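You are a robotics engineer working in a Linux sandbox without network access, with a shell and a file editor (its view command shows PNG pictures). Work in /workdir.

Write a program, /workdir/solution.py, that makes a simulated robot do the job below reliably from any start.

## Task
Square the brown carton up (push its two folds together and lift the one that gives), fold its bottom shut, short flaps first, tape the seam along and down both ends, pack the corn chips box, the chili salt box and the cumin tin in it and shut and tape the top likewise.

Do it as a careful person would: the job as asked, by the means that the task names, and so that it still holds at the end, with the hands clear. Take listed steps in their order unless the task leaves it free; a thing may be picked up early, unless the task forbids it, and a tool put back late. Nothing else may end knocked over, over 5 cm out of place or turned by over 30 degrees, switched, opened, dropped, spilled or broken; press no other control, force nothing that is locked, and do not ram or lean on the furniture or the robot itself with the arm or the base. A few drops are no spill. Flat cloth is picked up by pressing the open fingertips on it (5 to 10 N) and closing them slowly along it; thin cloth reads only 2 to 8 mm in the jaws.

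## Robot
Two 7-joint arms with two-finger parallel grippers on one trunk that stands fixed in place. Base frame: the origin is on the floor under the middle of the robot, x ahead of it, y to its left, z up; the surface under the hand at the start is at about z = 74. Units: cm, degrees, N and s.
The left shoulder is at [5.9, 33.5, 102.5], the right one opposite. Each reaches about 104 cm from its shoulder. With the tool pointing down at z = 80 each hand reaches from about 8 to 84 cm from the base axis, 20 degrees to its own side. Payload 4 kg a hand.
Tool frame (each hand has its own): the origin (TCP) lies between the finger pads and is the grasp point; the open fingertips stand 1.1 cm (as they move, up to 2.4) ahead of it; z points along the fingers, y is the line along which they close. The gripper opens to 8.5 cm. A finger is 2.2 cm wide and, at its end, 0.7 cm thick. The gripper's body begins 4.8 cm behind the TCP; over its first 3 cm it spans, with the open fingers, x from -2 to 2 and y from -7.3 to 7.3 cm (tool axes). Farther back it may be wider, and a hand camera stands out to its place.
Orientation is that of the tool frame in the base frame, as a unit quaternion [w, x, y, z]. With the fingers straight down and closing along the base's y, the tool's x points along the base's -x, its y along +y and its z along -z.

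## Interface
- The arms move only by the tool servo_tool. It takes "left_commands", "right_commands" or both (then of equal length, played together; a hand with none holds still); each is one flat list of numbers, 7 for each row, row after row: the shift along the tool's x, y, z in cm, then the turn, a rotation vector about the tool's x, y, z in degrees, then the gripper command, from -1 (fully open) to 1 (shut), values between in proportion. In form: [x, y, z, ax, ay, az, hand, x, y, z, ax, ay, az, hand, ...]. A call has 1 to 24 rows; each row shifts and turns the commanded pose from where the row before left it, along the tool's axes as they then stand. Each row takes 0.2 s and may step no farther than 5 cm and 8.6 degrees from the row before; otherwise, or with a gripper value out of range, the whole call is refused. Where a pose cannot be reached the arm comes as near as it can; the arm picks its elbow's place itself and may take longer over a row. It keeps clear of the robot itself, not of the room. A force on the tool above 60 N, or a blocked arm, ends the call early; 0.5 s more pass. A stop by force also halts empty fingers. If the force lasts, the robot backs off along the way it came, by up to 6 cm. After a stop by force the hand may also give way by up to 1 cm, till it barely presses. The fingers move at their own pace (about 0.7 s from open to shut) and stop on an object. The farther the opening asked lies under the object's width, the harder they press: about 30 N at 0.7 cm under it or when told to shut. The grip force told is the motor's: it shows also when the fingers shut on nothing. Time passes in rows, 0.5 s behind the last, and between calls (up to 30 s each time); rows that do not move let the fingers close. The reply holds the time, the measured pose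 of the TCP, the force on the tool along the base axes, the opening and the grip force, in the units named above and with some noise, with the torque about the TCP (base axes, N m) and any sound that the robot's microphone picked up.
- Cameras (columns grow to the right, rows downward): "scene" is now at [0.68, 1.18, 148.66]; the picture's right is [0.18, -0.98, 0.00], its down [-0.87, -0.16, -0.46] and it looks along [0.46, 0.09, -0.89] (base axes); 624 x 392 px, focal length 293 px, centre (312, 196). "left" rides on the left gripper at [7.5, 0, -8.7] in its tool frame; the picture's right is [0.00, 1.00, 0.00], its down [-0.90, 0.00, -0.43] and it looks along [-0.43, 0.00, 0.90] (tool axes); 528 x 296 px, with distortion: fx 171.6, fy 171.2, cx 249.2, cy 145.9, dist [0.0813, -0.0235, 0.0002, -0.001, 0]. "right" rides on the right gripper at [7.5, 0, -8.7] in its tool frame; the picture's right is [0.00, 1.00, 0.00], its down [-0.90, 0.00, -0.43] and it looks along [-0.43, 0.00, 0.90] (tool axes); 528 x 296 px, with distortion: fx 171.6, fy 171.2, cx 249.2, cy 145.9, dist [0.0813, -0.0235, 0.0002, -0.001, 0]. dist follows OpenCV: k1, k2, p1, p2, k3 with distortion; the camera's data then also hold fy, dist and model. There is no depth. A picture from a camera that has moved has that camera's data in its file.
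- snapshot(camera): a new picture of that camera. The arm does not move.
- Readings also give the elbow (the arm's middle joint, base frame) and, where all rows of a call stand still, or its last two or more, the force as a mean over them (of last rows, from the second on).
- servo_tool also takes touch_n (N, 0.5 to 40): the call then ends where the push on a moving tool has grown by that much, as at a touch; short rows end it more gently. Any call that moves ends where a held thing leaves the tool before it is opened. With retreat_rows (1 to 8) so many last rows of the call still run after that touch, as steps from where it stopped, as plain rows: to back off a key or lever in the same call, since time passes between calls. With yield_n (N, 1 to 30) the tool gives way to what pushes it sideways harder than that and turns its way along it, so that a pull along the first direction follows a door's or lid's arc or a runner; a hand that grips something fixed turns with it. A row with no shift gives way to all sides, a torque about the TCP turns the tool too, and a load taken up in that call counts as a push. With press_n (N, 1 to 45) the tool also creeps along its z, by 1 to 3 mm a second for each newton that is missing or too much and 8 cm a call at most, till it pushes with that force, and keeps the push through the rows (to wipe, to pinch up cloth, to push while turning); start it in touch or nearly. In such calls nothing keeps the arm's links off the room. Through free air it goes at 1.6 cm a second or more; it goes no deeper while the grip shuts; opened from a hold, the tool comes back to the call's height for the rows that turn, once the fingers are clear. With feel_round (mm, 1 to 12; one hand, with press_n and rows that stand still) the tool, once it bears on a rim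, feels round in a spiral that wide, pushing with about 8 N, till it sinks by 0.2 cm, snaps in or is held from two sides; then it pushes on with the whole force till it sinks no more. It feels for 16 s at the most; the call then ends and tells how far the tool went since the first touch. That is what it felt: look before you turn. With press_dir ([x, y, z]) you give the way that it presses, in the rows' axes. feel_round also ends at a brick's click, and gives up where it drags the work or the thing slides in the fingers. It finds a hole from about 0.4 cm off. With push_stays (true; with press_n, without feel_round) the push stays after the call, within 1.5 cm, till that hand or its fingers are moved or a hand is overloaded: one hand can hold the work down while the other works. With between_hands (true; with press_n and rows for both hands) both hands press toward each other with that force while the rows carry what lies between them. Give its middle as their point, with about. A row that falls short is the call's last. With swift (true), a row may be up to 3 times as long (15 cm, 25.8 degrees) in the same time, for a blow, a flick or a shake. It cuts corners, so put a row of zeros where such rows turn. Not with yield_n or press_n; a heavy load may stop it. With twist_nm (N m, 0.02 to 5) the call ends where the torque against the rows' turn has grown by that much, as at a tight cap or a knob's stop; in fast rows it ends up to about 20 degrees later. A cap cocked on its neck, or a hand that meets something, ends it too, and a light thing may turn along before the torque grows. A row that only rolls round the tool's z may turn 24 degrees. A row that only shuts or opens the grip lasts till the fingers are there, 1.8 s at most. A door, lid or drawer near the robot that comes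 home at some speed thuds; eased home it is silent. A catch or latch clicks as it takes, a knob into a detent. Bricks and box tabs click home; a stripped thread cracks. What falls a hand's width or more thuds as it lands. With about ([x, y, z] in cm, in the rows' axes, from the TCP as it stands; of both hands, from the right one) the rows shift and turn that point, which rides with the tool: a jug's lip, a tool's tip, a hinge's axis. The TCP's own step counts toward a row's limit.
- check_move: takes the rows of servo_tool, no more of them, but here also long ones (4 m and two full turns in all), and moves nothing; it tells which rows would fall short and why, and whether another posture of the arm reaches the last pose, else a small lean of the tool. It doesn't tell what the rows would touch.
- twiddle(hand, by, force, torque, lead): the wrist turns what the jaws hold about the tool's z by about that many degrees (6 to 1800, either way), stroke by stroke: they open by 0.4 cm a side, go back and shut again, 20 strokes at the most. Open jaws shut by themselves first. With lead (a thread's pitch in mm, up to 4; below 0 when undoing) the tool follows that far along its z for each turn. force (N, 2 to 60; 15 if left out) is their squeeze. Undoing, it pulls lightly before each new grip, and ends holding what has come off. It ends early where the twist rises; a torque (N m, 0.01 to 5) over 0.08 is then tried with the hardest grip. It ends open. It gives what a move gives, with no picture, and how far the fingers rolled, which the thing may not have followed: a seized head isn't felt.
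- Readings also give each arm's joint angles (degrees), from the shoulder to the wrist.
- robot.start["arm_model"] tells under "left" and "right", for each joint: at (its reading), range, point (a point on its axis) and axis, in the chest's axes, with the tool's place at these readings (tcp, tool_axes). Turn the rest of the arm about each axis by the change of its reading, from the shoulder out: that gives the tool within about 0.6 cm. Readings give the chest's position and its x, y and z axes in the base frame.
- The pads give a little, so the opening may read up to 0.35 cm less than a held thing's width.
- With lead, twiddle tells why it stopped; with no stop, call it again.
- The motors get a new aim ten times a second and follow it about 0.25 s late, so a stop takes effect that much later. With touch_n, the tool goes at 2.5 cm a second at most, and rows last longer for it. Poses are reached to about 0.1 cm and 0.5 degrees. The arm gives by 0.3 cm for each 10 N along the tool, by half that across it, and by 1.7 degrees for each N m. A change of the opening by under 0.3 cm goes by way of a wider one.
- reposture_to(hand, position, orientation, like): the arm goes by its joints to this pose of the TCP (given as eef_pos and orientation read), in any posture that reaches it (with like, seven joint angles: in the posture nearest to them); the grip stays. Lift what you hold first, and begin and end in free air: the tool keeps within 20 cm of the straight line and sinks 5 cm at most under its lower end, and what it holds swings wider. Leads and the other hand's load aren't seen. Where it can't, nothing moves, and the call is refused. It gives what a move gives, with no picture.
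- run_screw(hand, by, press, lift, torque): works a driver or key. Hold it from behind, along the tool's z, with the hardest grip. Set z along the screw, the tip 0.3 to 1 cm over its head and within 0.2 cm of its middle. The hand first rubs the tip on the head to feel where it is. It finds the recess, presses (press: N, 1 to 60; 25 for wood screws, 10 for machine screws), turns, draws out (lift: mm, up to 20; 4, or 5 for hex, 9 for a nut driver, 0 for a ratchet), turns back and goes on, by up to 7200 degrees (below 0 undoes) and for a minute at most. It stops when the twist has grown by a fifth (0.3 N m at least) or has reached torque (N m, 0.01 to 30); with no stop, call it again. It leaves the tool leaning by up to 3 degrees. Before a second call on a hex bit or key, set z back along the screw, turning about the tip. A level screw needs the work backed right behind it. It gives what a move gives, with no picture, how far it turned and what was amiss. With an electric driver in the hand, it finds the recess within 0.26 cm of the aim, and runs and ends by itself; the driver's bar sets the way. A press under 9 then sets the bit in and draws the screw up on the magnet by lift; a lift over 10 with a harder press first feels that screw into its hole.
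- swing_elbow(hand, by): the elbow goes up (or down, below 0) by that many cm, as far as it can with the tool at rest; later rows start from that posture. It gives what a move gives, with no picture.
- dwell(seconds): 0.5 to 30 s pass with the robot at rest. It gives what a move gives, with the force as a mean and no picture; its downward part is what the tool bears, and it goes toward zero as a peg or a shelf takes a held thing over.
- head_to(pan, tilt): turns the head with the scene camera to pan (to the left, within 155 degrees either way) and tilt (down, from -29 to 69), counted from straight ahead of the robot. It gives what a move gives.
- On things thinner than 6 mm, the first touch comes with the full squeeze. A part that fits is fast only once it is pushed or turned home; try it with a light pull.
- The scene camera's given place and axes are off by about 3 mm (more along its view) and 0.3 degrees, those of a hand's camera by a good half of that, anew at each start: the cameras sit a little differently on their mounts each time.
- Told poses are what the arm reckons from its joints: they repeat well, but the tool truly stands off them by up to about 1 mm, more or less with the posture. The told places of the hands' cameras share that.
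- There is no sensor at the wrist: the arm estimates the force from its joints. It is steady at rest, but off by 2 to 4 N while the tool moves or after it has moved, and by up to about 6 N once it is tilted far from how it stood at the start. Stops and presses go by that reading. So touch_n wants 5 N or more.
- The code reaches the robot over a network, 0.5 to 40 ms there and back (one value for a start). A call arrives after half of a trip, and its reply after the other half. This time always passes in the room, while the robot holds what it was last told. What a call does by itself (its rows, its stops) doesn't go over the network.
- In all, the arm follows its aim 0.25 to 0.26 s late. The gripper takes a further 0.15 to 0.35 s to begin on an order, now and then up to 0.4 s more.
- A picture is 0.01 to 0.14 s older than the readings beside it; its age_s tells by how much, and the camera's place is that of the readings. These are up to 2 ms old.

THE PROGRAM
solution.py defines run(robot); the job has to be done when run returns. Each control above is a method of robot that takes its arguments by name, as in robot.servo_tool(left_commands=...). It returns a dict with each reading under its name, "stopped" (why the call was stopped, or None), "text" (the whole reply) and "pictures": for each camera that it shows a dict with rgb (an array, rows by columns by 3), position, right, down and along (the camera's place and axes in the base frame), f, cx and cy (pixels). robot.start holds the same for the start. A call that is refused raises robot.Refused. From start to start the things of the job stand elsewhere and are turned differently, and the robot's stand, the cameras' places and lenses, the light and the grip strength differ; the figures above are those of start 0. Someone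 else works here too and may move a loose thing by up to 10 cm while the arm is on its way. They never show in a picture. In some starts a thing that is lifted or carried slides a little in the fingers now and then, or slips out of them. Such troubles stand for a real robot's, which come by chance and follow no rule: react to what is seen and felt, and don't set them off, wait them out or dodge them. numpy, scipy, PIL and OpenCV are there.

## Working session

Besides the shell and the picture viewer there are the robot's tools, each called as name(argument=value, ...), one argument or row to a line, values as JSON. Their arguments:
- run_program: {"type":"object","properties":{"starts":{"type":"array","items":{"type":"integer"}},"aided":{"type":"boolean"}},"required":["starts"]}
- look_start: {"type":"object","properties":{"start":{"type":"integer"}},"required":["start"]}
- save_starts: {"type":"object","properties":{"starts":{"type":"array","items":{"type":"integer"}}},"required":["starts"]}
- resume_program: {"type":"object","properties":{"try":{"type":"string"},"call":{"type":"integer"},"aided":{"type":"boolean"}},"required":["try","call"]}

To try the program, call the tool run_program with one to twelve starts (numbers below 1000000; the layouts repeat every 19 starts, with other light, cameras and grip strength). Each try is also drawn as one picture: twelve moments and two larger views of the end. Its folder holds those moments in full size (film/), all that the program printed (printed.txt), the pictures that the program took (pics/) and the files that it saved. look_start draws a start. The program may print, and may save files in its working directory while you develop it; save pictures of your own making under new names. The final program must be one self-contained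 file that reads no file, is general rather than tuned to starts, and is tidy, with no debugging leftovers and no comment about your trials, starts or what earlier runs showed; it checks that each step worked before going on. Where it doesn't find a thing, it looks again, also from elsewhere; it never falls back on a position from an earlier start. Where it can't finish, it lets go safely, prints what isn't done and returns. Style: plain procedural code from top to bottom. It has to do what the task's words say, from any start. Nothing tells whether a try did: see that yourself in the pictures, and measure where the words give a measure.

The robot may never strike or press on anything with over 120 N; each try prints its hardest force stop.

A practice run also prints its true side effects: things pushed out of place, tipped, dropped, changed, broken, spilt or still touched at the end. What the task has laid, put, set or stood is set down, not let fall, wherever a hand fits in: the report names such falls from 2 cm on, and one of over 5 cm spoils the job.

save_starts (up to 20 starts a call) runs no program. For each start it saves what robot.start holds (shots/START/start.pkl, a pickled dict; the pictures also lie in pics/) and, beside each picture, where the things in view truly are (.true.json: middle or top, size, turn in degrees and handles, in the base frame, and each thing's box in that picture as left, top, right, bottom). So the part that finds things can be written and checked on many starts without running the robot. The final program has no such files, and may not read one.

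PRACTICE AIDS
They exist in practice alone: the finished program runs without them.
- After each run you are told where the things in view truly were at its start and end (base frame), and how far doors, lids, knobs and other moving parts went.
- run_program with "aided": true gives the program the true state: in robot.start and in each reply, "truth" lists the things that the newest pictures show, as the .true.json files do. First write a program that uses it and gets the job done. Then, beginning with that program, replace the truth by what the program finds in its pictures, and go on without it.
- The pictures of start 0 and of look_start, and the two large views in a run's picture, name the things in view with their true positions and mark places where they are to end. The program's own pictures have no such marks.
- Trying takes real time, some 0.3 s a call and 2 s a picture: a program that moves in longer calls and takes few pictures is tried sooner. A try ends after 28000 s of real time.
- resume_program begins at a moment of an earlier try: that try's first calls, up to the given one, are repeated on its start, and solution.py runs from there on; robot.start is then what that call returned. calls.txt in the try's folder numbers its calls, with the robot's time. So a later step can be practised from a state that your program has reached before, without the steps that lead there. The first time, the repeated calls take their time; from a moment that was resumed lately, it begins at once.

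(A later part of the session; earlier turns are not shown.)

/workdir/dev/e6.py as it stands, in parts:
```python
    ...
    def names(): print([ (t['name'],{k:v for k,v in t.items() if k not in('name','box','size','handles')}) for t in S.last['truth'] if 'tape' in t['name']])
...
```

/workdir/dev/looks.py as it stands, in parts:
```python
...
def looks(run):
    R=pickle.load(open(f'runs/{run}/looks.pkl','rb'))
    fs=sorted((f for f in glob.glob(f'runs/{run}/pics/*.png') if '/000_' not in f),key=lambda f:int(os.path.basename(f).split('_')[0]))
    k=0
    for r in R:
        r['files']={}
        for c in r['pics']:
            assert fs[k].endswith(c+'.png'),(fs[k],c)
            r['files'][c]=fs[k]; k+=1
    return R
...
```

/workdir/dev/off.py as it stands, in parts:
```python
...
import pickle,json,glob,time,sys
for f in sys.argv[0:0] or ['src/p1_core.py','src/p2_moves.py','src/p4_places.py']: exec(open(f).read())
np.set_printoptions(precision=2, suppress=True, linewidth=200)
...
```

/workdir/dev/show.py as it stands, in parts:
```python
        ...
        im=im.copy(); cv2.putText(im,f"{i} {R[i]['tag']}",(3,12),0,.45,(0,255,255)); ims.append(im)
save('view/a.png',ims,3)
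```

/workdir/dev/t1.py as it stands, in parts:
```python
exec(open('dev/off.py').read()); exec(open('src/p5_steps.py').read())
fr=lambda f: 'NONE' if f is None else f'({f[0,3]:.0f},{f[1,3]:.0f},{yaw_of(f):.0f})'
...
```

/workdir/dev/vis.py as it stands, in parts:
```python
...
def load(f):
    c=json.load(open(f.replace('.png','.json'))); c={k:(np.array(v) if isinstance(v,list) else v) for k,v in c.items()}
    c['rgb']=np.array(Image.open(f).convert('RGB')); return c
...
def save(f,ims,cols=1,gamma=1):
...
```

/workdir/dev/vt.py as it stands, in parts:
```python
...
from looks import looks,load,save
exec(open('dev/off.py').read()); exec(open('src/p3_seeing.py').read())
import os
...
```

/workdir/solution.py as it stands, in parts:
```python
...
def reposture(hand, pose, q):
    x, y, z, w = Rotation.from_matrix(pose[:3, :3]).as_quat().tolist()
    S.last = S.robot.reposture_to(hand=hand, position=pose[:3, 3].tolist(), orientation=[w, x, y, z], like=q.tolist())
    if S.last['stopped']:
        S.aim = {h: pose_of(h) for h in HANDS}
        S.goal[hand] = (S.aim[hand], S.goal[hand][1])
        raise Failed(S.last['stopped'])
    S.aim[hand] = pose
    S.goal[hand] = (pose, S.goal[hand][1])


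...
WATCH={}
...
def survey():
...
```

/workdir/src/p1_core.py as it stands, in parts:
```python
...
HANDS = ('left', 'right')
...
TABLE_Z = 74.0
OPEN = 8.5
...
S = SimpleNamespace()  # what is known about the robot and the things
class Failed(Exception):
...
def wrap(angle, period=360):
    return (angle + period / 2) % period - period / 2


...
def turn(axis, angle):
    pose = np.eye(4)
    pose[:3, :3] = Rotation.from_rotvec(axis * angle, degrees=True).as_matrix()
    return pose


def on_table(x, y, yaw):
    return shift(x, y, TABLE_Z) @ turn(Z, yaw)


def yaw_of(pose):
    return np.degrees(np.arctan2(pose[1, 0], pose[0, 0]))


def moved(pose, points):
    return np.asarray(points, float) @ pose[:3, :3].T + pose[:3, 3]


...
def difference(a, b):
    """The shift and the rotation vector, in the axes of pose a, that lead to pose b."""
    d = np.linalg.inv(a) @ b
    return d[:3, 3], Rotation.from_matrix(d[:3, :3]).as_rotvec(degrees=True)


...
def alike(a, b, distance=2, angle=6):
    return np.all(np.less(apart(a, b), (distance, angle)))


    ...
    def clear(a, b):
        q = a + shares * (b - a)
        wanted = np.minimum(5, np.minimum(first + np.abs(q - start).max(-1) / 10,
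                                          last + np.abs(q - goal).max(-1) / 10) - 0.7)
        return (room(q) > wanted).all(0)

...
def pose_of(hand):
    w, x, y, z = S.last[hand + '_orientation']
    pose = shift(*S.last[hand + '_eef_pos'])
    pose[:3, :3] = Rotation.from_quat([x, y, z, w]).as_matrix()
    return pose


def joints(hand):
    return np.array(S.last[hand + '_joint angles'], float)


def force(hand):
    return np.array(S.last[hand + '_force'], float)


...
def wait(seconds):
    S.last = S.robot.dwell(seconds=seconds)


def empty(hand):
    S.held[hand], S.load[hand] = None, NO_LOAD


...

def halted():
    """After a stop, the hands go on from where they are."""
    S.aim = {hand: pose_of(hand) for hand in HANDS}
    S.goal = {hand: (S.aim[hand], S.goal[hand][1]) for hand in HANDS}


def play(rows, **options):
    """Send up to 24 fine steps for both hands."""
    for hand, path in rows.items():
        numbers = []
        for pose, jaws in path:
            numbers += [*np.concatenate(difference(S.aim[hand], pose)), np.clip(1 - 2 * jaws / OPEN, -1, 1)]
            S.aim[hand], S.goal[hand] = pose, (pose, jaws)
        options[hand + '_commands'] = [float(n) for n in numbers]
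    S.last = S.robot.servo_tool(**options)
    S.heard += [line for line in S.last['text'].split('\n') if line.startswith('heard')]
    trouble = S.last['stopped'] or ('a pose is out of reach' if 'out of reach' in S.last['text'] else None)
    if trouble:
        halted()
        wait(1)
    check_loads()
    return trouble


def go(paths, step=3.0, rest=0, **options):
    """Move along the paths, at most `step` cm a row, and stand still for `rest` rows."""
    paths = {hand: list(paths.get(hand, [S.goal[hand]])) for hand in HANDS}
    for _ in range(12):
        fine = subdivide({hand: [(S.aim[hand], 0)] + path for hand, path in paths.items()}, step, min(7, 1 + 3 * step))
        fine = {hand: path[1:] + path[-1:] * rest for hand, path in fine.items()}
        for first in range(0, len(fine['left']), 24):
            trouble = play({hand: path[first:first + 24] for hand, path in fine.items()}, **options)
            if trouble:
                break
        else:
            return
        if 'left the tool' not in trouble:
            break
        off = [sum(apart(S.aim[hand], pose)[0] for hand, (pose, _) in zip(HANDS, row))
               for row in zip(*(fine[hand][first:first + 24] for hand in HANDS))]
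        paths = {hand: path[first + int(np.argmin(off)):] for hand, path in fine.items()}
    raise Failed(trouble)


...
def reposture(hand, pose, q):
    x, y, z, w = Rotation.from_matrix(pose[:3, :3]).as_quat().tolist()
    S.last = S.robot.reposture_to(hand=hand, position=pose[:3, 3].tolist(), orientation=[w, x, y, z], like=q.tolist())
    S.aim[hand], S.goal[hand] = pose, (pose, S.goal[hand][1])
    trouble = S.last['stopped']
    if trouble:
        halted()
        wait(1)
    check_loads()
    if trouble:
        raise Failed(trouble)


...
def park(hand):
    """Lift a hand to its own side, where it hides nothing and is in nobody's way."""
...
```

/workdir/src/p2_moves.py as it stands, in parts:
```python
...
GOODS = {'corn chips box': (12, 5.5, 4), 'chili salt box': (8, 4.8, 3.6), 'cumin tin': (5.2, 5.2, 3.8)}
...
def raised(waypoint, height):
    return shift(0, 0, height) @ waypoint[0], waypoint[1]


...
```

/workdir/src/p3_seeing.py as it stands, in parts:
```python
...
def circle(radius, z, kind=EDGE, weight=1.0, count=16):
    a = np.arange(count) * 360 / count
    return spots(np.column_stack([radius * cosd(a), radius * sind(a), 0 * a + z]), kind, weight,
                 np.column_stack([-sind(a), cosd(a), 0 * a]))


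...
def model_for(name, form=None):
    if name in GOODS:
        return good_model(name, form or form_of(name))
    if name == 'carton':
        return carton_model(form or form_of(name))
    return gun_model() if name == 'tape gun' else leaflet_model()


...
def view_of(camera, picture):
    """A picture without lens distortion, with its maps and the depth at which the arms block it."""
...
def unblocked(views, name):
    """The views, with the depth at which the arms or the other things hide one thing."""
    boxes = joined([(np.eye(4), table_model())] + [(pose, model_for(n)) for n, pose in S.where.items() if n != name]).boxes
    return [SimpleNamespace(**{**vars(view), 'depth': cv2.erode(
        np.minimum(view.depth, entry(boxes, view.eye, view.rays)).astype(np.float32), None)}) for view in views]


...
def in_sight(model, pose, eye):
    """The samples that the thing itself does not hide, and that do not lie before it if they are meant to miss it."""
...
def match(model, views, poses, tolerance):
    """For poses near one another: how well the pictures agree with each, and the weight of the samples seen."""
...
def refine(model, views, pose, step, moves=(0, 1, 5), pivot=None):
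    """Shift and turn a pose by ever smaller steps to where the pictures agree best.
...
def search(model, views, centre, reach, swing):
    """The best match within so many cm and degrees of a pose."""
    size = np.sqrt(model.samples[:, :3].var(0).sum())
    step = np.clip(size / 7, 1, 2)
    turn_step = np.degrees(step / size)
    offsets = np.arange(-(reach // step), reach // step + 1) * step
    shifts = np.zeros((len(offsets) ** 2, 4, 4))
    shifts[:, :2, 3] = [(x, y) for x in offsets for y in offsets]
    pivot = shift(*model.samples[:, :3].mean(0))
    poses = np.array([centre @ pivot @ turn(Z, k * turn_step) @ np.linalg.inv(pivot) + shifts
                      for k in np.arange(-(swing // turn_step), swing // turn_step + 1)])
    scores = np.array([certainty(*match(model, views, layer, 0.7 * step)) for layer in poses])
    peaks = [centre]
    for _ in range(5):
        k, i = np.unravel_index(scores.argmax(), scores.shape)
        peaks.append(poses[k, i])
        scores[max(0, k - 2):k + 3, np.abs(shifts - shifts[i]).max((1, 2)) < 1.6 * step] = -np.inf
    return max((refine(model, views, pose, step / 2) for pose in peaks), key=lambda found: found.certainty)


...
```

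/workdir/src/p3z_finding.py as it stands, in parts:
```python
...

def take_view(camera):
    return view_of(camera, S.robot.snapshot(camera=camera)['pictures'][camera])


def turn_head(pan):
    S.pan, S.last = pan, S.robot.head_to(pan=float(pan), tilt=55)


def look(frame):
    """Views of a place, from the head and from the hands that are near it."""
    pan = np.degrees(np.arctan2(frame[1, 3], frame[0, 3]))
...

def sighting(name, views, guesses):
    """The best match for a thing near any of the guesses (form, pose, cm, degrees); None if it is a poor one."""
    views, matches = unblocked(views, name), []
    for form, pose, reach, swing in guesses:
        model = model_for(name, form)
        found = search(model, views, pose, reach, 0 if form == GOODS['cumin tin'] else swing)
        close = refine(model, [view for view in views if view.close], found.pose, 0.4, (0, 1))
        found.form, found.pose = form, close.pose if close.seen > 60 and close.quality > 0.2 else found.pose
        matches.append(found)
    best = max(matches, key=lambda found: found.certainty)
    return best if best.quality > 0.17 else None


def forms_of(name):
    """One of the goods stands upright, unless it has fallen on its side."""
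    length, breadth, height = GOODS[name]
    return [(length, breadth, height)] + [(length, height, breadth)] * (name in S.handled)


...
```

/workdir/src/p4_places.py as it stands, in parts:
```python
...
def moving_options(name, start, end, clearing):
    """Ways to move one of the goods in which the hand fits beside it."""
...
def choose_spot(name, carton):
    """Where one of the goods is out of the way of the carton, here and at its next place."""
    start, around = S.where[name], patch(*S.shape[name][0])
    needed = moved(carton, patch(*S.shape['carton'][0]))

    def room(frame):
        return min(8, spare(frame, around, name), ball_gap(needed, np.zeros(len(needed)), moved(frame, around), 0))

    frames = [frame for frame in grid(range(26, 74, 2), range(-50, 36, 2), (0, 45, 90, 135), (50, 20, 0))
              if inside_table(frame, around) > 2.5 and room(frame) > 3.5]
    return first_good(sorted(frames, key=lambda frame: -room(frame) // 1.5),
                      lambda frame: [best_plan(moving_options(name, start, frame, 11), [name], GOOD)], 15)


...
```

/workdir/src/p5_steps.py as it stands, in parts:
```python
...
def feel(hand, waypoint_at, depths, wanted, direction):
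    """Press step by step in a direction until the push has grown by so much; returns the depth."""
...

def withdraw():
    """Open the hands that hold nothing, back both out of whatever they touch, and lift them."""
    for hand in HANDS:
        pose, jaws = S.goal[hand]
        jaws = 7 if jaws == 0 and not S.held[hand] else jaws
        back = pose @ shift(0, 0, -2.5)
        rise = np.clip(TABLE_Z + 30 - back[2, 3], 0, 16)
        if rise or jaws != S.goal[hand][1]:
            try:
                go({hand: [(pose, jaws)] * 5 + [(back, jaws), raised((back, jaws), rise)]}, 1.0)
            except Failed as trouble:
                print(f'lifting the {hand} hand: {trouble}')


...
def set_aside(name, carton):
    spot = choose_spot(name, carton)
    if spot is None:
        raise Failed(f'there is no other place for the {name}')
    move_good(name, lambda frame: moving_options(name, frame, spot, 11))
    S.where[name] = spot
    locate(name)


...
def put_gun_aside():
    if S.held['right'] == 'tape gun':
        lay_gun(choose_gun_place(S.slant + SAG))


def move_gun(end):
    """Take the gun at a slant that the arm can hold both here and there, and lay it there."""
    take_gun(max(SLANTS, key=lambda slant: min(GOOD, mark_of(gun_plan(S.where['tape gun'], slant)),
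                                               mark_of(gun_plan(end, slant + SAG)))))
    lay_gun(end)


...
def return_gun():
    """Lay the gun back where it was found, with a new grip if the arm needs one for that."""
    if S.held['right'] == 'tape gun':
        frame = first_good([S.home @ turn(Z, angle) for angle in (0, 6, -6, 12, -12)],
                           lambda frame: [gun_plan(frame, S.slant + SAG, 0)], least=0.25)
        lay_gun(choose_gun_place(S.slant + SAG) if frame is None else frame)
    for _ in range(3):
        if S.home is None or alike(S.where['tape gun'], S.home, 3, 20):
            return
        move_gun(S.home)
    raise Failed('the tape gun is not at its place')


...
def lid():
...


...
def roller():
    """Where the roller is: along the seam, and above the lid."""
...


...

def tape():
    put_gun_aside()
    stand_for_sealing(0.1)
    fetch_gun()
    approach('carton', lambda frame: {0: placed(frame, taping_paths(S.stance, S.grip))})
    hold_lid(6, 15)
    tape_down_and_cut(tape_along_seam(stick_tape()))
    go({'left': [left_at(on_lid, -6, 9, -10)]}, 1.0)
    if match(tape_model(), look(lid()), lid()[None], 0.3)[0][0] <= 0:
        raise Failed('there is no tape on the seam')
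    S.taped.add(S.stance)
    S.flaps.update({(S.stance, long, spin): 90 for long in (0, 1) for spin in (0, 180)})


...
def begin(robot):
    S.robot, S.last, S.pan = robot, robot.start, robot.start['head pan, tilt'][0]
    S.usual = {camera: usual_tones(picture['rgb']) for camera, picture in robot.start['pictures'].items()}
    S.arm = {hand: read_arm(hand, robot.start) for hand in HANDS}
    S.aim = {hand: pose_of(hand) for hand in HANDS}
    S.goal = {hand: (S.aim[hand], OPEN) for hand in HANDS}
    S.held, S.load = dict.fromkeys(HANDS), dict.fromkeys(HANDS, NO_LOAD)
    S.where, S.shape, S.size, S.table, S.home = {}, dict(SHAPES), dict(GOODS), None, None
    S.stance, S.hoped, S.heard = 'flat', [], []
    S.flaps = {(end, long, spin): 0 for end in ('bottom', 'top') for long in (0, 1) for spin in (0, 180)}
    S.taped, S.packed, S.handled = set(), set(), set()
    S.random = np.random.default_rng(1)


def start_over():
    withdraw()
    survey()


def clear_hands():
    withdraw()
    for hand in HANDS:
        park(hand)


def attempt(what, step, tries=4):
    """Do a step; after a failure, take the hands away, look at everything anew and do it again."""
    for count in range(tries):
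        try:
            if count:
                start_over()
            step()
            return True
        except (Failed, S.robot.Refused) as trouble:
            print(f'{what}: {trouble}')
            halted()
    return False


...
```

```bash
cd /workdir; python3 - <<'EOF'
def sub(f,a,b):
    s=open(f).read(); assert s.count(a)>=1,(f,a); open(f,'w').write(s.replace(a,b,1))
f='src/p1_core.py'
sub(f,'''    for hand, path in rows.items():
        numbers = []
        for pose, jaws in path:
            numbers += [*np.concatenate(difference(S.aim[hand], pose)), np.clip(1 - 2 * jaws / OPEN, -1, 1)]
            S.aim[hand], S.goal[hand] = pose, (pose, jaws)
        options[hand + '_commands'] = [float(n) for n in numbers]
    S.last = S.robot.servo_tool(**options)
''','''    for hand, path in rows.items():
        numbers = []
        for (before, _), (pose, jaws) in zip([S.goal[hand], *path], path):
            numbers += [*np.concatenate(difference(before, pose)), np.clip(1 - 2 * jaws / OPEN, -1, 1)]
        options[hand + '_commands'] = [float(n) for n in numbers]
    S.last = S.robot.servo_tool(**options)
    S.goal = {hand: path[-1] for hand, path in rows.items()}
''')
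sub(f,'''    S.aim = {hand: pose_of(hand) for hand in HANDS}
    S.goal = {hand: (S.aim[hand], S.goal[hand][1]) for hand in HANDS}
''','''    S.goal = {hand: (pose_of(hand), S.goal[hand][1]) for hand in HANDS}
    wait(1)
''')
sub(f,'''        halted()
        wait(1)
''','''        halted()
''')
sub(f,'''        halted()
        wait(1)
''','''        halted()
''')
sub(f,"{hand: [(S.aim[hand], 0)] + path","{hand: [S.goal[hand]] + path")
sub(f,"S.aim[hand], S.goal[hand] = pose, (pose, S.goal[hand][1])","S.goal[hand] = (pose, S.goal[hand][1])")
sub(f,'''def joints(hand):''','''def aim(hand):
    """The pose that the hand was last told."""
    return S.goal[hand][0]


def joints(hand):''')
import re,glob
for f in glob.glob('src/*.py'):
    s=open(f).read(); s=s.replace('S.aim[hand]','aim(hand)'); open(f,'w').write(s)
f='src/p5_steps.py'
sub(f,'''    S.aim = {hand: pose_of(hand) for hand in HANDS}
    S.goal = {hand: (aim(hand), OPEN) for hand in HANDS}
''','''    S.goal = {hand: (pose_of(hand), OPEN) for hand in HANDS}
''')
sub(f,'''            print(f'{what}: {trouble}')
            halted()
''','''            print(f'{what}: {trouble}')
''')
sub(f,"moving_options(name, frame, spot, 11)","moving_options(name, frame, spot, 15)")
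sub('src/p4_places.py',"moving_options(name, start, frame, 11)","moving_options(name, start, frame, 15)")
sub(f,'''def start_over():
    withdraw()
    survey()


def clear_hands():
    withdraw()
    for hand in HANDS:
        park(hand)
''','''def start_over():
    for hand in HANDS:
        if S.held[hand] in GOODS:
            let_go(hand)
    withdraw()
    survey()
    put_gun_aside()


def clear_hands():
    for hand in HANDS:
        if S.held[hand]:
            let_go(hand)
    withdraw()
    for hand in HANDS:
        park(hand)
''')
sub(f,'''def withdraw():''','''def let_go(hand):
    """Lower what a hand holds until it stands on something, and open the hand."""
    held = S.goal[hand]
    feel(hand, lambda d: raised(held, -d), np.arange(0, held[0][2, 3] - TABLE_Z, 0.4), 6, -Z)
    empty(hand)
    go({hand: [(aim(hand), 7)]}, rest=5)


def withdraw():''')
sub(f,'''def tape():
    put_gun_aside()
''','''def tape():
''')
sub(f,'''        if S.home is None or alike(S.where['tape gun'], S.home, 3, 20):
            return
        move_gun(S.home)
''','''        if S.home is not None and 'tape gun' not in S.where:
            break
        if S.home is None or alike(S.where['tape gun'], S.home, 3, 20):
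            return
        move_gun(S.home)
''')
sub('src/p3_seeing.py',"return max((refine(model, views, pose, step / 2) for pose in peaks), key=lambda found: found.certainty)",
"return max((refine(model, views, pose, step / 2, (0, 1, 5) if swing else (0, 1)) for pose in peaks),\n               key=lambda found: found.certainty)")
EOF
grep -n "S.aim" src/*.py
cat > dev/hook.py <<'EOF'


import pickle as _pk, time as _time, traceback as _tb
np.set_printoptions(precision=1, suppress=True, linewidth=200)
NAMES={'tape gun':'red tape gun','leaflet':'carton leaflet',**{n:n for n in GOODS}}
TRUE={}; VIEWS=[]; CALLS=[]; STATES={}; WATCH={}; VERBOSE=[0]
def true_pose(name):
    t=TRUE
    if name=='carton':
        f=t.get('brown carton')
        if not f: return None
        k=t.get('brown carton back wall'); l=t.get('brown carton left wall'); r=t.get('brown carton right wall'); c=np.array(f['centre'])
        if S.stance not in('flat','lying'):
            if k: c=(c+k['centre'])/2
            elif l and r: c=(np.array(l['centre'])+r['centre'])/2
            else: return None
        return on_table(c[0],c[1],f['yaw'])
    t=t.get(NAMES[name]); return t and on_table(*t['centre'][:2],t['yaw'])
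def state(): return _pk.loads(_pk.dumps({k:({a:b for a,b in v.items() if a not in('pictures','truth','arm_model')} if k=='last' else v) for k,v in vars(S).items() if k!='robot'}))
def dump(): _pk.dump(dict(views=VIEWS,calls=CALLS,states=STATES),open('log.pkl','wb'))
class Counted:
    def __init__(s,r,n): s.r=r; s.n=n; s.Refused=r.Refused; s.start=r.start; s.moving=True
    def __getattr__(s,k):
        def f(**a):
            try: out=getattr(s.r,k)(**a)
            finally: s.n+=1
            if k not in('snapshot','head_to'): TRUE.clear()
            for t in out.get('truth',[]):
                TRUE[t['name']]=t; n=[a for a,b in NAMES.items() if b==t['name']]
                if n and n[0] in S.where:
                    c=np.array(t['centre'])
                    if n[0] in WATCH and np.linalg.norm(c-WATCH[n[0]])>.6: print(f'   ! {n[0]} moved',c-WATCH[n[0]],f'#{s.n}'); WATCH[n[0]]=c
                    WATCH.setdefault(n[0],c)
            for n in list(WATCH):
                if n not in S.where: del WATCH[n]
            st=out.get('stopped')
            if st and ('left the tool' not in st or any(v and h in st for h,v in S.held.items())): print(f'   STOP #{s.n}',k,st[:110])
            if 'thud' in out.get('text',''): print(f'   THUD #{s.n}')
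            return out
        return f
def hook(name):
    def deco(w):
        f=globals()[name]; globals()[name]=lambda *a,**k: w(f,*a,**k)
    return deco
@hook('take_view')
def _(f,c):
    v=f(c); v.id=len(VIEWS); VIEWS.append(dict(cam=c,n=S.robot.n,q={h:joints(h) for h in HANDS},goal=dict(S.goal),load=dict(S.load))); return v
@hook('sighting')
def _(f,name,views,guesses):
    st=state(); r=f(name,views,guesses); t=true_pose(name) if not r or name!='carton' or r.form==S.stance else None
    CALLS.append(dict(name=name,ids=[v.id for v in views],guesses=guesses,state=st,n=S.robot.n,true=t,r=r)); e=''
    bad=not r or r.quality<.25
    if r and t is not None:
        c=7.5*(r.form=='flat'); d=moved(np.linalg.inv(t)@r.pose,(c,0,0))-(c,0,0); a=0 if r.form==GOODS['cumin tin'] else wrap(yaw_of(r.pose)-yaw_of(t),180)
        e=f'err {d[:2]} {a:.0f}'; bad|=bool(np.linalg.norm(d[:2])>.7 or abs(a)>3)
    if bad or VERBOSE[0]: print(f'   see {name} c{len(CALLS)-1} #{S.robot.n}',f'{r.form if name=="carton" or r.form!=GOODS.get(name) else ""} q{r.quality:.2f} s{r.seen:.0f}' if r else 'NONE',e)
    return r
@hook('flap_angle')
def _(f,views,flap):
    a=f(views,flap); print(f'[{a}]',end=' '); return a
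@hook('look_at_grip')
def _(f):
    g=S.grip
    try: f()
    finally:
        d,r=difference(np.linalg.inv(g),np.linalg.inv(S.grip))
        if VERBOSE[0] or np.linalg.norm(d)>1.5: print(f'   grip #{S.robot.n}',d,r)
@hook('roll')
def _(f,*p,**k):
    f(*p,**k)
    if VERBOSE[0]>1: print('   r',np.array(p[-1]),roller(),force('right')@lid()[:3,:3],len(S.heard))
@hook('stick_tape')
def _(f):
    g=S.grip; r=f(); print(f'[stuck {r:.1f} nudge {(S.grip-g)[2,3]:.1f}]',end=' '); return r
@hook('attempt')
def _(f,what,step,*a):
    def logged():
        try: step()
        except Failed:
            STATES[-S.robot.n]=state(); print(f'   FAIL #{S.robot.n}',' < '.join(x.name for x in _tb.extract_tb(__import__('sys').exc_info()[2])[:0:-1] if x.name not in('<lambda>','_'))); raise
    STATES[S.robot.n]=dict(state(),what=what); print(f"{''.join(w[0] for w in what.split())}#{S.robot.n}",end=' ',flush=True)
    try: return f(what,logged,*a)
    finally: dump()
RESUME=None
@hook('begin')
def _(f,robot):
    if RESUME is None: f(Counted(robot,0))
    else:
        import base64; n,st=_pk.loads(base64.b64decode(RESUME)); goal=st['goal']; vars(S).update(st); S.robot=Counted(robot,n)
        if 'left_eef_pos' in robot.start: S.last=robot.start
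        S.goal={h:(pose_of(h),goal[h][1]) for h in HANDS}
@hook('job')
def _(f):
    steps=f(); names=[w for w,_ in steps]; what=getattr(S,'what',names[0])
    return steps[names.index(what) if what in names else len(names):UNTIL[0]]
UNTIL=[None]
EOF
cat > dev/mk.sh <<'EOF'
#!/bin/bash
# usage: mk.sh [RUN CALL] (extra code on stdin)
cd /workdir; { cat src/p1_core.py src/p2_moves.py src/p3*.py src/p4_places.py src/p5_steps.py dev/hook.py
[ -n "$1" ] && python3 -c "
import pickle,base64
st=pickle.load(open('runs/$1/log.pkl','rb'))['states'][$2]
print('RESUME=',repr(base64.b64encode(pickle.dumps(($2,st)))))"
cat; } > solution.py; python3 -m py_compile solution.py; python3 -m pyflakes solution.py 2>/dev/null | grep -v "'_'" | head
EOF
dev/mk.sh <<'EOF'
UNTIL[0]=1; VERBOSE[0]=1
def clear_hands(): print('table',S.table[:2,3],round(yaw_of(S.table)),S.last['time'],_time.process_time())
EOF
```

```text
(no output)
```

run_program(
  starts=[10,3,6],
  aided=true,
)

```text
start 10: the program ran to its end; ended at 15 s after 11 calls; force stops 0; side effects: none; picture: runs/060_start10/film.png
truly, at the start (base frame, cm): brown carton middle [62.6, -6.6, 74.2], turned -56.0 degrees; corn chips box middle [52.7, 18.5, 76.0], turned -163.0 degrees; brown carton inside top [58.9, -9.1, 81.8], turned -56.0 degrees; chili salt box middle [40.1, -6.2, 75.8], turned 177.0 degrees; cumin tin middle [41.5, 5.2, 75.9], turned -131.0 degrees; brown carton front bottom flap middle [55.2, -11.6, 74.2], turned to 0.0 degrees (shut 90.0, open 0.0); brown carton back bottom flap middle [63.5, -24.0, 75.1], turned to 0.0 degrees (shut 90.0, open 0.0); brown carton left bottom flap middle [53.5, -8.4, 74.8], turned to 0.0 degrees (shut 90.0, open 0.0); carton leaflet middle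 [79.2, 23.8, 87.3], turned -35.0 degrees; brown carton back wall middle [70.9, -19.1, 75.1], turned to 178.0 degrees (shut 90.0, open 0.0); brown carton left wall middle [60.6, -3.7, 74.8], turned to 2.0 degrees (shut 90.0, open 0.0); brown carton left top flap middle [67.7, 1.0, 74.8], turned to 0.0 degrees (shut 90.0, open 0.0); brown carton front top flap middle [69.9, -1.7, 74.2], turned to 0.0 degrees (shut 90.0, open 0.0); brown carton back top flap middle [78.3, -14.1, 75.1], turned to 0.0 degrees (shut 90.0, open 0.0)
truly, at the end (base frame, cm): corn chips box middle [52.7, 18.5, 76.0], turned -163.0 degrees; brown carton inside top [58.9, -9.1, 81.8], turned -56.0 degrees; chili salt box middle [40.1, -6.2, 75.8], turned 177.0 degrees; cumin tin middle [41.5, 5.2, 75.9], turned -131.0 degrees
truly, parts that move: brown carton front bottom flap turns from 90 (shut) to 0 (open) degrees: 0 at the start, 0 to 0 on the way, 0 at the end; brown carton back bottom flap turns from 90 (shut) to 0 (open) degrees: 0 at the start, 0 to 0 on the way, 0 at the end; brown carton left bottom flap turns from 90 (shut) to 0 (open) degrees: 0 at the start, 0 to 0 on the way, 0 at the end; brown carton back wall turns from 90 (shut) to 0 (open) degrees: 178 at the start, 178 to 178 on the way, 178 at the end; brown carton left wall turns from 90 (shut) to 0 (open) degrees: 2 at the start, 2 to 2 on the way, 2 at the end; brown carton left top flap turns from 90 (shut) to 0 (open) degrees: 0 at the start, 0 to 0 on the way, 0 at the end; brown carton front top flap turns from 90 (shut) to 0 (open) degrees: 0 at the start, 0 to 0 on the way, 0 at the end; brown carton back top flap turns from 90 (shut) to 0 (open) degrees: 0 at the start, 0 to 0 on the way, 0 at the end
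ftt#0    see leaflet c0 #11  q0.54 s299 
   see tape gun c1 #11  q0.57 s522 
   see carton c2 #11 flat q0.60 s365 err [0.3 0.5] 0
   see corn chips box c3 #11  q0.41 s595 err [-0.2 -0.1] 0
   see chili salt box c4 #11  q0.45 s238 err [-0.2  0.1] 1
   see cumin tin c5 #11  q0.49 s215 err [-0.3  0.2] 0
pttgb#11 cth#11 table [20.3  1.6] -45 15.3 35.451324688
The carton is packed and taped shut.

start 3: the program ran to its end; ended at 14 s after 11 calls; force stops 0; side effects: none; picture: runs/060_start3/film.png
truly, at the start (base frame, cm): brown carton middle [38.7, -11.9, 74.2], turned -56.0 degrees; corn chips box middle [39.2, 12.8, 76.0], turned -67.0 degrees; brown carton inside top [35.0, -14.4, 81.8], turned -56.0 degrees; chili salt box middle [50.8, 8.5, 75.8], turned -131.0 degrees; cumin tin middle [66.4, 4.1, 75.9], turned -164.0 degrees; brown carton back wall middle [47.0, -24.4, 75.1], turned to 178.0 degrees (shut 90.0, open 0.0); brown carton left top flap middle [43.8, -4.3, 74.8], turned to 0.0 degrees (shut 90.0, open 0.0); brown carton back top flap middle [54.4, -19.5, 75.1], turned to 0.0 degrees (shut 90.0, open 0.0); brown carton back bottom flap middle [39.6, -29.3, 75.1], turned to 0.0 degrees (shut 90.0, open 0.0); brown carton front top flap middle [46.1, -7.0, 74.2], turned to 0.0 degrees (shut 90.0, open 0.0); brown carton left wall middle [36.7, -9.0, 74.8], turned to 2.0 degrees (shut 90.0, open 0.0); brown carton front bottom flap middle [31.3, -16.8, 74.2], turned to 0.0 degrees (shut 90.0, open 0.0); brown carton left bottom flap middle [29.7, -13.7, 74.8], turned to 0.0 degrees (shut 90.0, open 0.0); red tape gun middle [46.9, -51.8, 76.9], turned -11.0 degrees; carton leaflet middle [85.9, -11.7, 87.3], turned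 -87.0 degrees
truly, at the end (base frame, cm): corn chips box middle [39.2, 12.8, 76.0], turned -67.0 degrees; brown carton inside top [35.0, -14.4, 81.8], turned -56.0 degrees; chili salt box middle [50.8, 8.5, 75.8], turned -131.0 degrees; cumin tin middle [66.4, 4.1, 75.9], turned -164.0 degrees; red tape gun middle [46.9, -51.8, 76.9], turned -11.0 degrees; brown carton back bottom flap middle [39.6, -29.3, 75.1], turned to 0.0 degrees (shut 90.0, open 0.0)
truly, parts that move: brown carton back wall turns from 90 (shut) to 0 (open) degrees: 178 at the start, 178 to 178 on the way, 178 at the end; brown carton left top flap turns from 90 (shut) to 0 (open) degrees: 0 at the start, 0 to 0 on the way, 0 at the end; brown carton back top flap turns from 90 (shut) to 0 (open) degrees: 0 at the start, 0 to 0 on the way, 0 at the end; brown carton back bottom flap turns from 90 (shut) to 0 (open) degrees: 0 at the start, 0 to 0 on the way, 0 at the end; brown carton front top flap turns from 90 (shut) to 0 (open) degrees: 0 at the start, 0 to 0 on the way, 0 at the end; brown carton left wall turns from 90 (shut) to 0 (open) degrees: 2 at the start, 2 to 2 on the way, 2 at the end; brown carton front bottom flap turns from 90 (shut) to 0 (open) degrees: 0 at the start, 0 to 0 on the way, 0 at the end; brown carton left bottom flap turns from 90 (shut) to 0 (open) degrees: 0 at the start, 0 to 0 on the way, 0 at the end
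ftt#0    see leaflet c0 #11  q0.40 s250 
   see tape gun c1 #11  q0.35 s652 err [0.1 0.3] 1
   see carton c2 #11 flat q0.54 s399 err [0.7 0.6] 0
   see corn chips box c3 #11  q0.28 s464 err [0.  0.2] 3
   see chili salt box c4 #11  q0.35 s264 err [-0.6  0.9] -2
   see cumin tin c5 #11  q0.49 s220 err [-1.   0.5] 0
pttgb#11 cth#11 table [26.9 22. ] -91 14.2 35.833416697
The carton is packed and taped shut.

start 6: the program ran to its end; ended at 12 s after 10 calls; force stops 0; side effects: none; picture: runs/060_start6/film.png
truly, at the start (base frame, cm): brown carton middle [40.3, -16.0, 74.2], turned -72.0 degrees; corn chips box middle [29.6, 9.3, 76.0], turned -116.0 degrees; brown carton inside top [36.1, -17.4, 81.8], turned -72.0 degrees; chili salt box middle [40.4, 11.7, 75.8], turned -113.0 degrees; cumin tin middle [52.6, 12.9, 75.9], turned -19.0 degrees; red tape gun middle [54.0, -49.4, 76.9], turned 12.0 degrees; brown carton back wall middle [45.1, -30.2, 75.1], turned to 178.0 degrees (shut 90.0, open 0.0); brown carton back top flap middle [53.5, -27.4, 75.1], turned to 0.0 degrees (shut 90.0, open 0.0); carton leaflet middle [70.8, -11.0, 87.3], turned -92.0 degrees; brown carton back bottom flap middle [36.7, -33.0, 75.1], turned to 0.0 degrees (shut 90.0, open 0.0); brown carton left top flap middle [47.3, -10.0, 74.8], turned to 0.0 degrees (shut 90.0, open 0.0); brown carton front top flap middle [48.8, -13.2, 74.2], turned to 0.0 degrees (shut 90.0, open 0.0); brown carton left wall middle [39.2, -12.7, 74.8], turned to 2.0 degrees (shut 90.0, open 0.0); brown carton front bottom flap middle [31.9, -18.8, 74.2], turned to 0.0 degrees (shut 90.0, open 0.0); brown carton left bottom flap middle [31.2, -15.4, 74.8], turned to 0.0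 degrees (shut 90.0, open 0.0)
truly, at the end (base frame, cm): corn chips box middle [29.6, 9.3, 76.0], turned -116.0 degrees; brown carton inside top [36.1, -17.4, 81.8], turned -72.0 degrees; chili salt box middle [40.4, 11.7, 75.8], turned -113.0 degrees; cumin tin middle [52.6, 12.9, 75.9], turned -19.0 degrees; red tape gun middle [54.0, -49.4, 76.9], turned 12.0 degrees; brown carton back bottom flap middle [36.7, -33.0, 75.1], turned to 0.0 degrees (shut 90.0, open 0.0); brown carton back wall middle [45.1, -30.2, 75.1], turned to 178.0 degrees (shut 90.0, open 0.0)
truly, parts that move: brown carton back wall turns from 90 (shut) to 0 (open) degrees: 178 at the start, 178 to 178 on the way, 178 at the end; brown carton back top flap turns from 90 (shut) to 0 (open) degrees: 0 at the start, 0 to 0 on the way, 0 at the end; brown carton back bottom flap turns from 90 (shut) to 0 (open) degrees: 0 at the start, 0 to 0 on the way, 0 at the end; brown carton left top flap turns from 90 (shut) to 0 (open) degrees: 0 at the start, 0 to 0 on the way, 0 at the end; brown carton front top flap turns from 90 (shut) to 0 (open) degrees: 0 at the start, 0 to 0 on the way, 0 at the end; brown carton left wall turns from 90 (shut) to 0 (open) degrees: 2 at the start, 2 to 2 on the way, 2 at the end; brown carton front bottom flap turns from 90 (shut) to 0 (open) degrees: 0 at the start, 0 to 0 on the way, 0 at the end; brown carton left bottom flap turns from 90 (shut) to 0 (open) degrees: 0 at the start, 0 to 0 on the way, 0 at the end
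ftt#0    see leaflet c0 #10  q0.39 s326 
   see tape gun c1 #10  q0.37 s626 err [-0.1 -0. ] 0
   see carton c2 #10 flat q0.41 s604 err [-0.1 -0.1] 0
   see corn chips box c3 #10  q0.20 s671 err [ 0.2 -0.3] -0
   see chili salt box c4 #10  q0.24 s534 err [-0.  -0.3] -1
   see cumin tin c5 #10  q0.33 s476 err [-0.2 -0.1] 0
pttgb#10 cth#10 table [20.8 22.6] -90 12.3 35.645728199
The carton is packed and taped shut.
```

```bash
cd /workdir; cat > dev/lg.py <<'EOF'
# offline replay of logged sightings
import sys,pickle,glob,os,time; sys.path.insert(0,'dev')
from vis import load,save
for f in ['src/p1_core.py','src/p2_moves.py','src/p3_seeing.py','src/p3z_finding.py','src/p4_places.py','src/p5_steps.py']: exec(open(f).read())
np.set_printoptions(precision=2, suppress=True, linewidth=200)
def log(run):
    global LOG,FILES,CACHE
    LOG=pickle.load(open(f'runs/{run}/log.pkl','rb')); CACHE={}
    FILES=sorted((f for f in glob.glob(f'runs/{run}/pics/*.png') if '/000_' not in f),key=lambda f:int(os.path.basename(f).split('_')[0]))
    k=len(FILES)-len(LOG['views'])
    if k>0 and all(f.endswith(v['cam']+'.png') for f,v in zip(FILES[k:],LOG['views'])): FILES=FILES[k:]
    return LOG
def getview(i):
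    if i not in CACHE:
        if len(CACHE)>6: CACHE.pop(next(iter(CACHE)))
        r=LOG['views'][i]; keep=S.last,S.goal,S.load; assert FILES[i].endswith(r['cam']+'.png')
        S.last={h+'_joint angles':r['q'][h] for h in HANDS}; S.goal=r['goal']; S.load=r['load']
        p=load(FILES[i]); v=view_of(r['cam'],p); v.cam=r['cam']; v.id=i
        K=np.array([[p['f'],0,p['cx']],[0,p.get('fy',p['f']),p['cy']],[0,0,1]]); v.rgb=cv2.undistort(p['rgb'],K,np.array(p.get('dist',np.zeros(5)),float))
        S.last,S.goal,S.load=keep; CACHE[i]=v
    return CACHE[i]
def enter(k):
    c=LOG['calls'][k]; vars(S).update(pickle.loads(pickle.dumps(c['state']))); return c,[getview(i) for i in c['ids']]
def draw(view,model,pose,sc=1):
    im=cv2.resize(view.rgb,None,fx=sc,fy=sc,interpolation=cv2.INTER_CUBIC); m=cv2.resize((view.depth<20).astype(np.uint8),None,fx=4*sc,fy=4*sc,interpolation=0)[:im.shape[0],:im.shape[1]]>0
    im[m]=im[m]*.7+np.array([0,0,60])
    if model is None: return im
    s=in_sight(model,pose,view.eye); P=moved(pose,s[:,:3]); q=np.c_[P,np.ones(len(P))]@view.matrix.T
    for (u,v,w),x in zip(q,s):
        if w>3 and 0<u/w<view.rgb.shape[1]-4 and 0<v/w<view.rgb.shape[0]-4 and view.depth[int(v/w/4+.5),int(u/w/4+.5)]>w:
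            cv2.circle(im,(int((u/w+.5)*sc-.5),int((v/w+.5)*sc-.5)),1 if sc>1 else 0,(0,255,255) if x[6]==0 else (255,0,255) if x[7]<0 else (255,255,255),-1)
    return im
def show(ks,cols=3,sc=1):
    ims=[]
    for k in ks:
        c,V=enter(k); r=c['r']; V=unblocked(V,c['name'])
        for v in V:
            im=draw(v,model_for(c['name'],r.form if r else c['guesses'][0][0]),r.pose if r else c['guesses'][0][1],sc); im=cv2.resize(im,(528*sc,296*sc),interpolation=cv2.INTER_AREA) if v.cam=='scene' else im
            cv2.putText(im,f"c{k} {c['name']} {v.cam}",(3,12),0,.45,(0,255,255)); ims.append(im)
    save('view/a.png',ims,cols)
def per_view(k):
    c,V=enter(k); r=c['r']; V=unblocked(V,c['name']); m=model_for(c['name'],r.form); out=[]
    for v in V:
        s,n=match(m,[v],r.pose[None],0.1); out.append(f"{v.cam[0]} q{s[0]/(n[0]+1):.2f} s{n[0]:.0f} d{(v.matrix@r.pose)[2,3]:.0f}")
    return ' | '.join(out)
if __name__=='__main__' and sys.argv[0].endswith('lg.py'):
    log(sys.argv[1]); show([int(k) for k in sys.argv[2].split(',')],sc=int(sys.argv[3]) if len(sys.argv)>3 else 1,cols=3 if len(sys.argv)<4 else 2)
EOF
cat > /tmp/q.py <<'EOF'
exec(open('dev/lg.py').read())
for run in ('060_start6','060_start3','060_start10'):
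    log(run)
    for k in range(6): print(run[-2:],LOG['calls'][k]['name'][:6],per_view(k))
EOF
python3 /tmp/q.py
```

```text
t6 leafle l q0.00 s0 d29 | r q0.40 s102 d60 | s q-0.11 s115 d97 | s q-0.07 s115 d101
t6 tape g l q0.00 s0 d13 | r q0.53 s280 d53 | s q0.33 s159 d102 | s q0.17 s187 d92
t6 carton l q0.00 s0 d27 | r q0.72 s259 d47 | s q0.29 s172 d84 | s q0.10 s173 d84
t6 corn c l q0.33 s83 d38 | r q0.46 s233 d43 | s q-0.06 s176 d71 | s q0.01 s176 d78
t6 chili  l q0.27 s92 d39 | r q0.52 s186 d47 | s q-0.04 s127 d75 | s q0.10 s127 d84
t6 cumin  l q0.43 s98 d40 | r q0.60 s160 d53 | s q0.02 s108 d81 | s q0.07 s108 d91
t3 leafle l q0.00 s0 d29 | r q0.50 s20 d33 | s q0.40 s115 d105 | s q0.43 s115 d111
t3 tape g l q0.00 s0 d12 | r q0.49 s278 d50 | s q0.20 s187 d99 | s q0.29 s187 d88
t3 carton l q0.00 s0 d29 | r q0.01 s54 d33 | s q0.76 s173 d83 | s q0.53 s173 d84
t3 corn c l q0.47 s150 d40 | r q0.00 s0 d22 | s q0.14 s162 d75 | s q0.04 s162 d84
t3 chili  l q-0.12 s10 d38 | r q0.00 s0 d24 | s q0.40 s127 d82 | s q0.36 s127 d91
t3 cumin  l q0.00 s0 d36 | r q0.00 s0 d26 | s q0.63 s110 d91 | s q0.40 s110 d100
10 leafle l q0.65 s84 d45 | r q0.00 s0 d17 | s q0.51 s106 d90 | s q0.46 s109 d106
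10 tape g l q0.00 s0 d21 | r q0.73 s146 d41 | s q0.57 s187 d113 | s q0.43 s188 d113
10 carton l q0.00 s0 d32 | r q0.32 s20 d30 | s q0.64 s173 d92 | s q0.63 s173 d97
10 corn c l q0.50 s265 d42 | r q0.00 s0 d20 | s q0.34 s176 d79 | s q0.36 s154 d91
10 chili  l q0.00 s0 d32 | r q0.00 s0 d30 | s q0.46 s111 d81 | s q0.49 s127 d84
10 cumin  l q0.00 s0 d37 | r q0.00 s0 d25 | s q0.52 s106 d78 | s q0.53 s109 d85
```

```bash
cd /workdir; python3 - <<'EOF'
def sub(f,a,b):
    s=open(f).read(); assert s.count(a)>=1,(f,a); open(f,'w').write(s.replace(a,b,1))
f='src/p3z_finding.py'
s=open(f).read()
a=s.index("def take_view"); b=s.index("def turn_head")
s=s[:a]+'''def take_view(camera):
    """A new view; the head camera's place is corrected by what the hands' cameras have shown."""
    picture = S.robot.snapshot(camera=camera)['pictures'][camera]
    error = np.median(S.head_errors, axis=0) * (camera == 'scene')
    view = view_of(camera, {**picture, 'position': picture['position'] + moved(turn(Z, S.pan), error)})
    view.pan, view.error = S.pan, error
    return view


'''+s[b:]
a=s.index("def sighting"); b=s.index("def forms_of")
s=s[:a]+'''def sighting(name, views, guesses):
    """The best match for a thing near any of the guesses (form, pose, cm, degrees); None if it is a poor one."""
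    views = unblocked(views, name)
    found, form = max(((search(model_for(name, form), views, pose, reach, 0 if form == GOODS['cumin tin'] else swing), form)
                       for form, pose, reach, swing in guesses), key=lambda pair: pair[0].certainty)
    found.form, model = form, model_for(name, form)
    close = refine(model, [view for view in views if view.close], found.pose, 0.4, (0, 1))
    if close.seen > 60 and close.quality > 0.24:
        found.pose, found.quality = close.pose, close.quality
        for view in views:
            far = None if view.close else refine(model, [view], close.pose, 0.8, (0, 1))
            if far and far.seen > 80 and far.quality > 0.3:
                S.head_errors.append(view.error + moved(turn(Z, -view.pan), (close.pose - far.pose)[:3, 3]))
    return found if found.quality > 0.17 else None


'''+s[b:]
open(f,'w').write(s)
sub('src/p5_steps.py',"    S.random = np.random.default_rng(1)","    S.head_errors, S.random = [np.zeros(3)], np.random.default_rng(1)")
sub('dev/hook.py',"VIEWS.append(dict(cam=c,","VIEWS.append(dict(cam=c,pan=v.pan,error=v.error,")
sub('dev/lg.py',"p=load(FILES[i]); v=view_of(r['cam'],p); v.cam=r['cam']; v.id=i","p=load(FILES[i]); p['position']=p['position']+moved(turn(Z,r['pan']),r['error']); v=view_of(r['cam'],p); v.cam=r['cam']; v.id=i; v.pan=r['pan']; v.error=r['error']")
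EOF
dev/mk.sh <<'EOF'
@hook('clear_hands')
def _(f): f(); print('head',np.median(S.head_errors,0),np.std(S.head_errors,0),len(S.head_errors),'t',S.last['time'],round(_time.process_time()))
EOF
```

```text
(no output)
```

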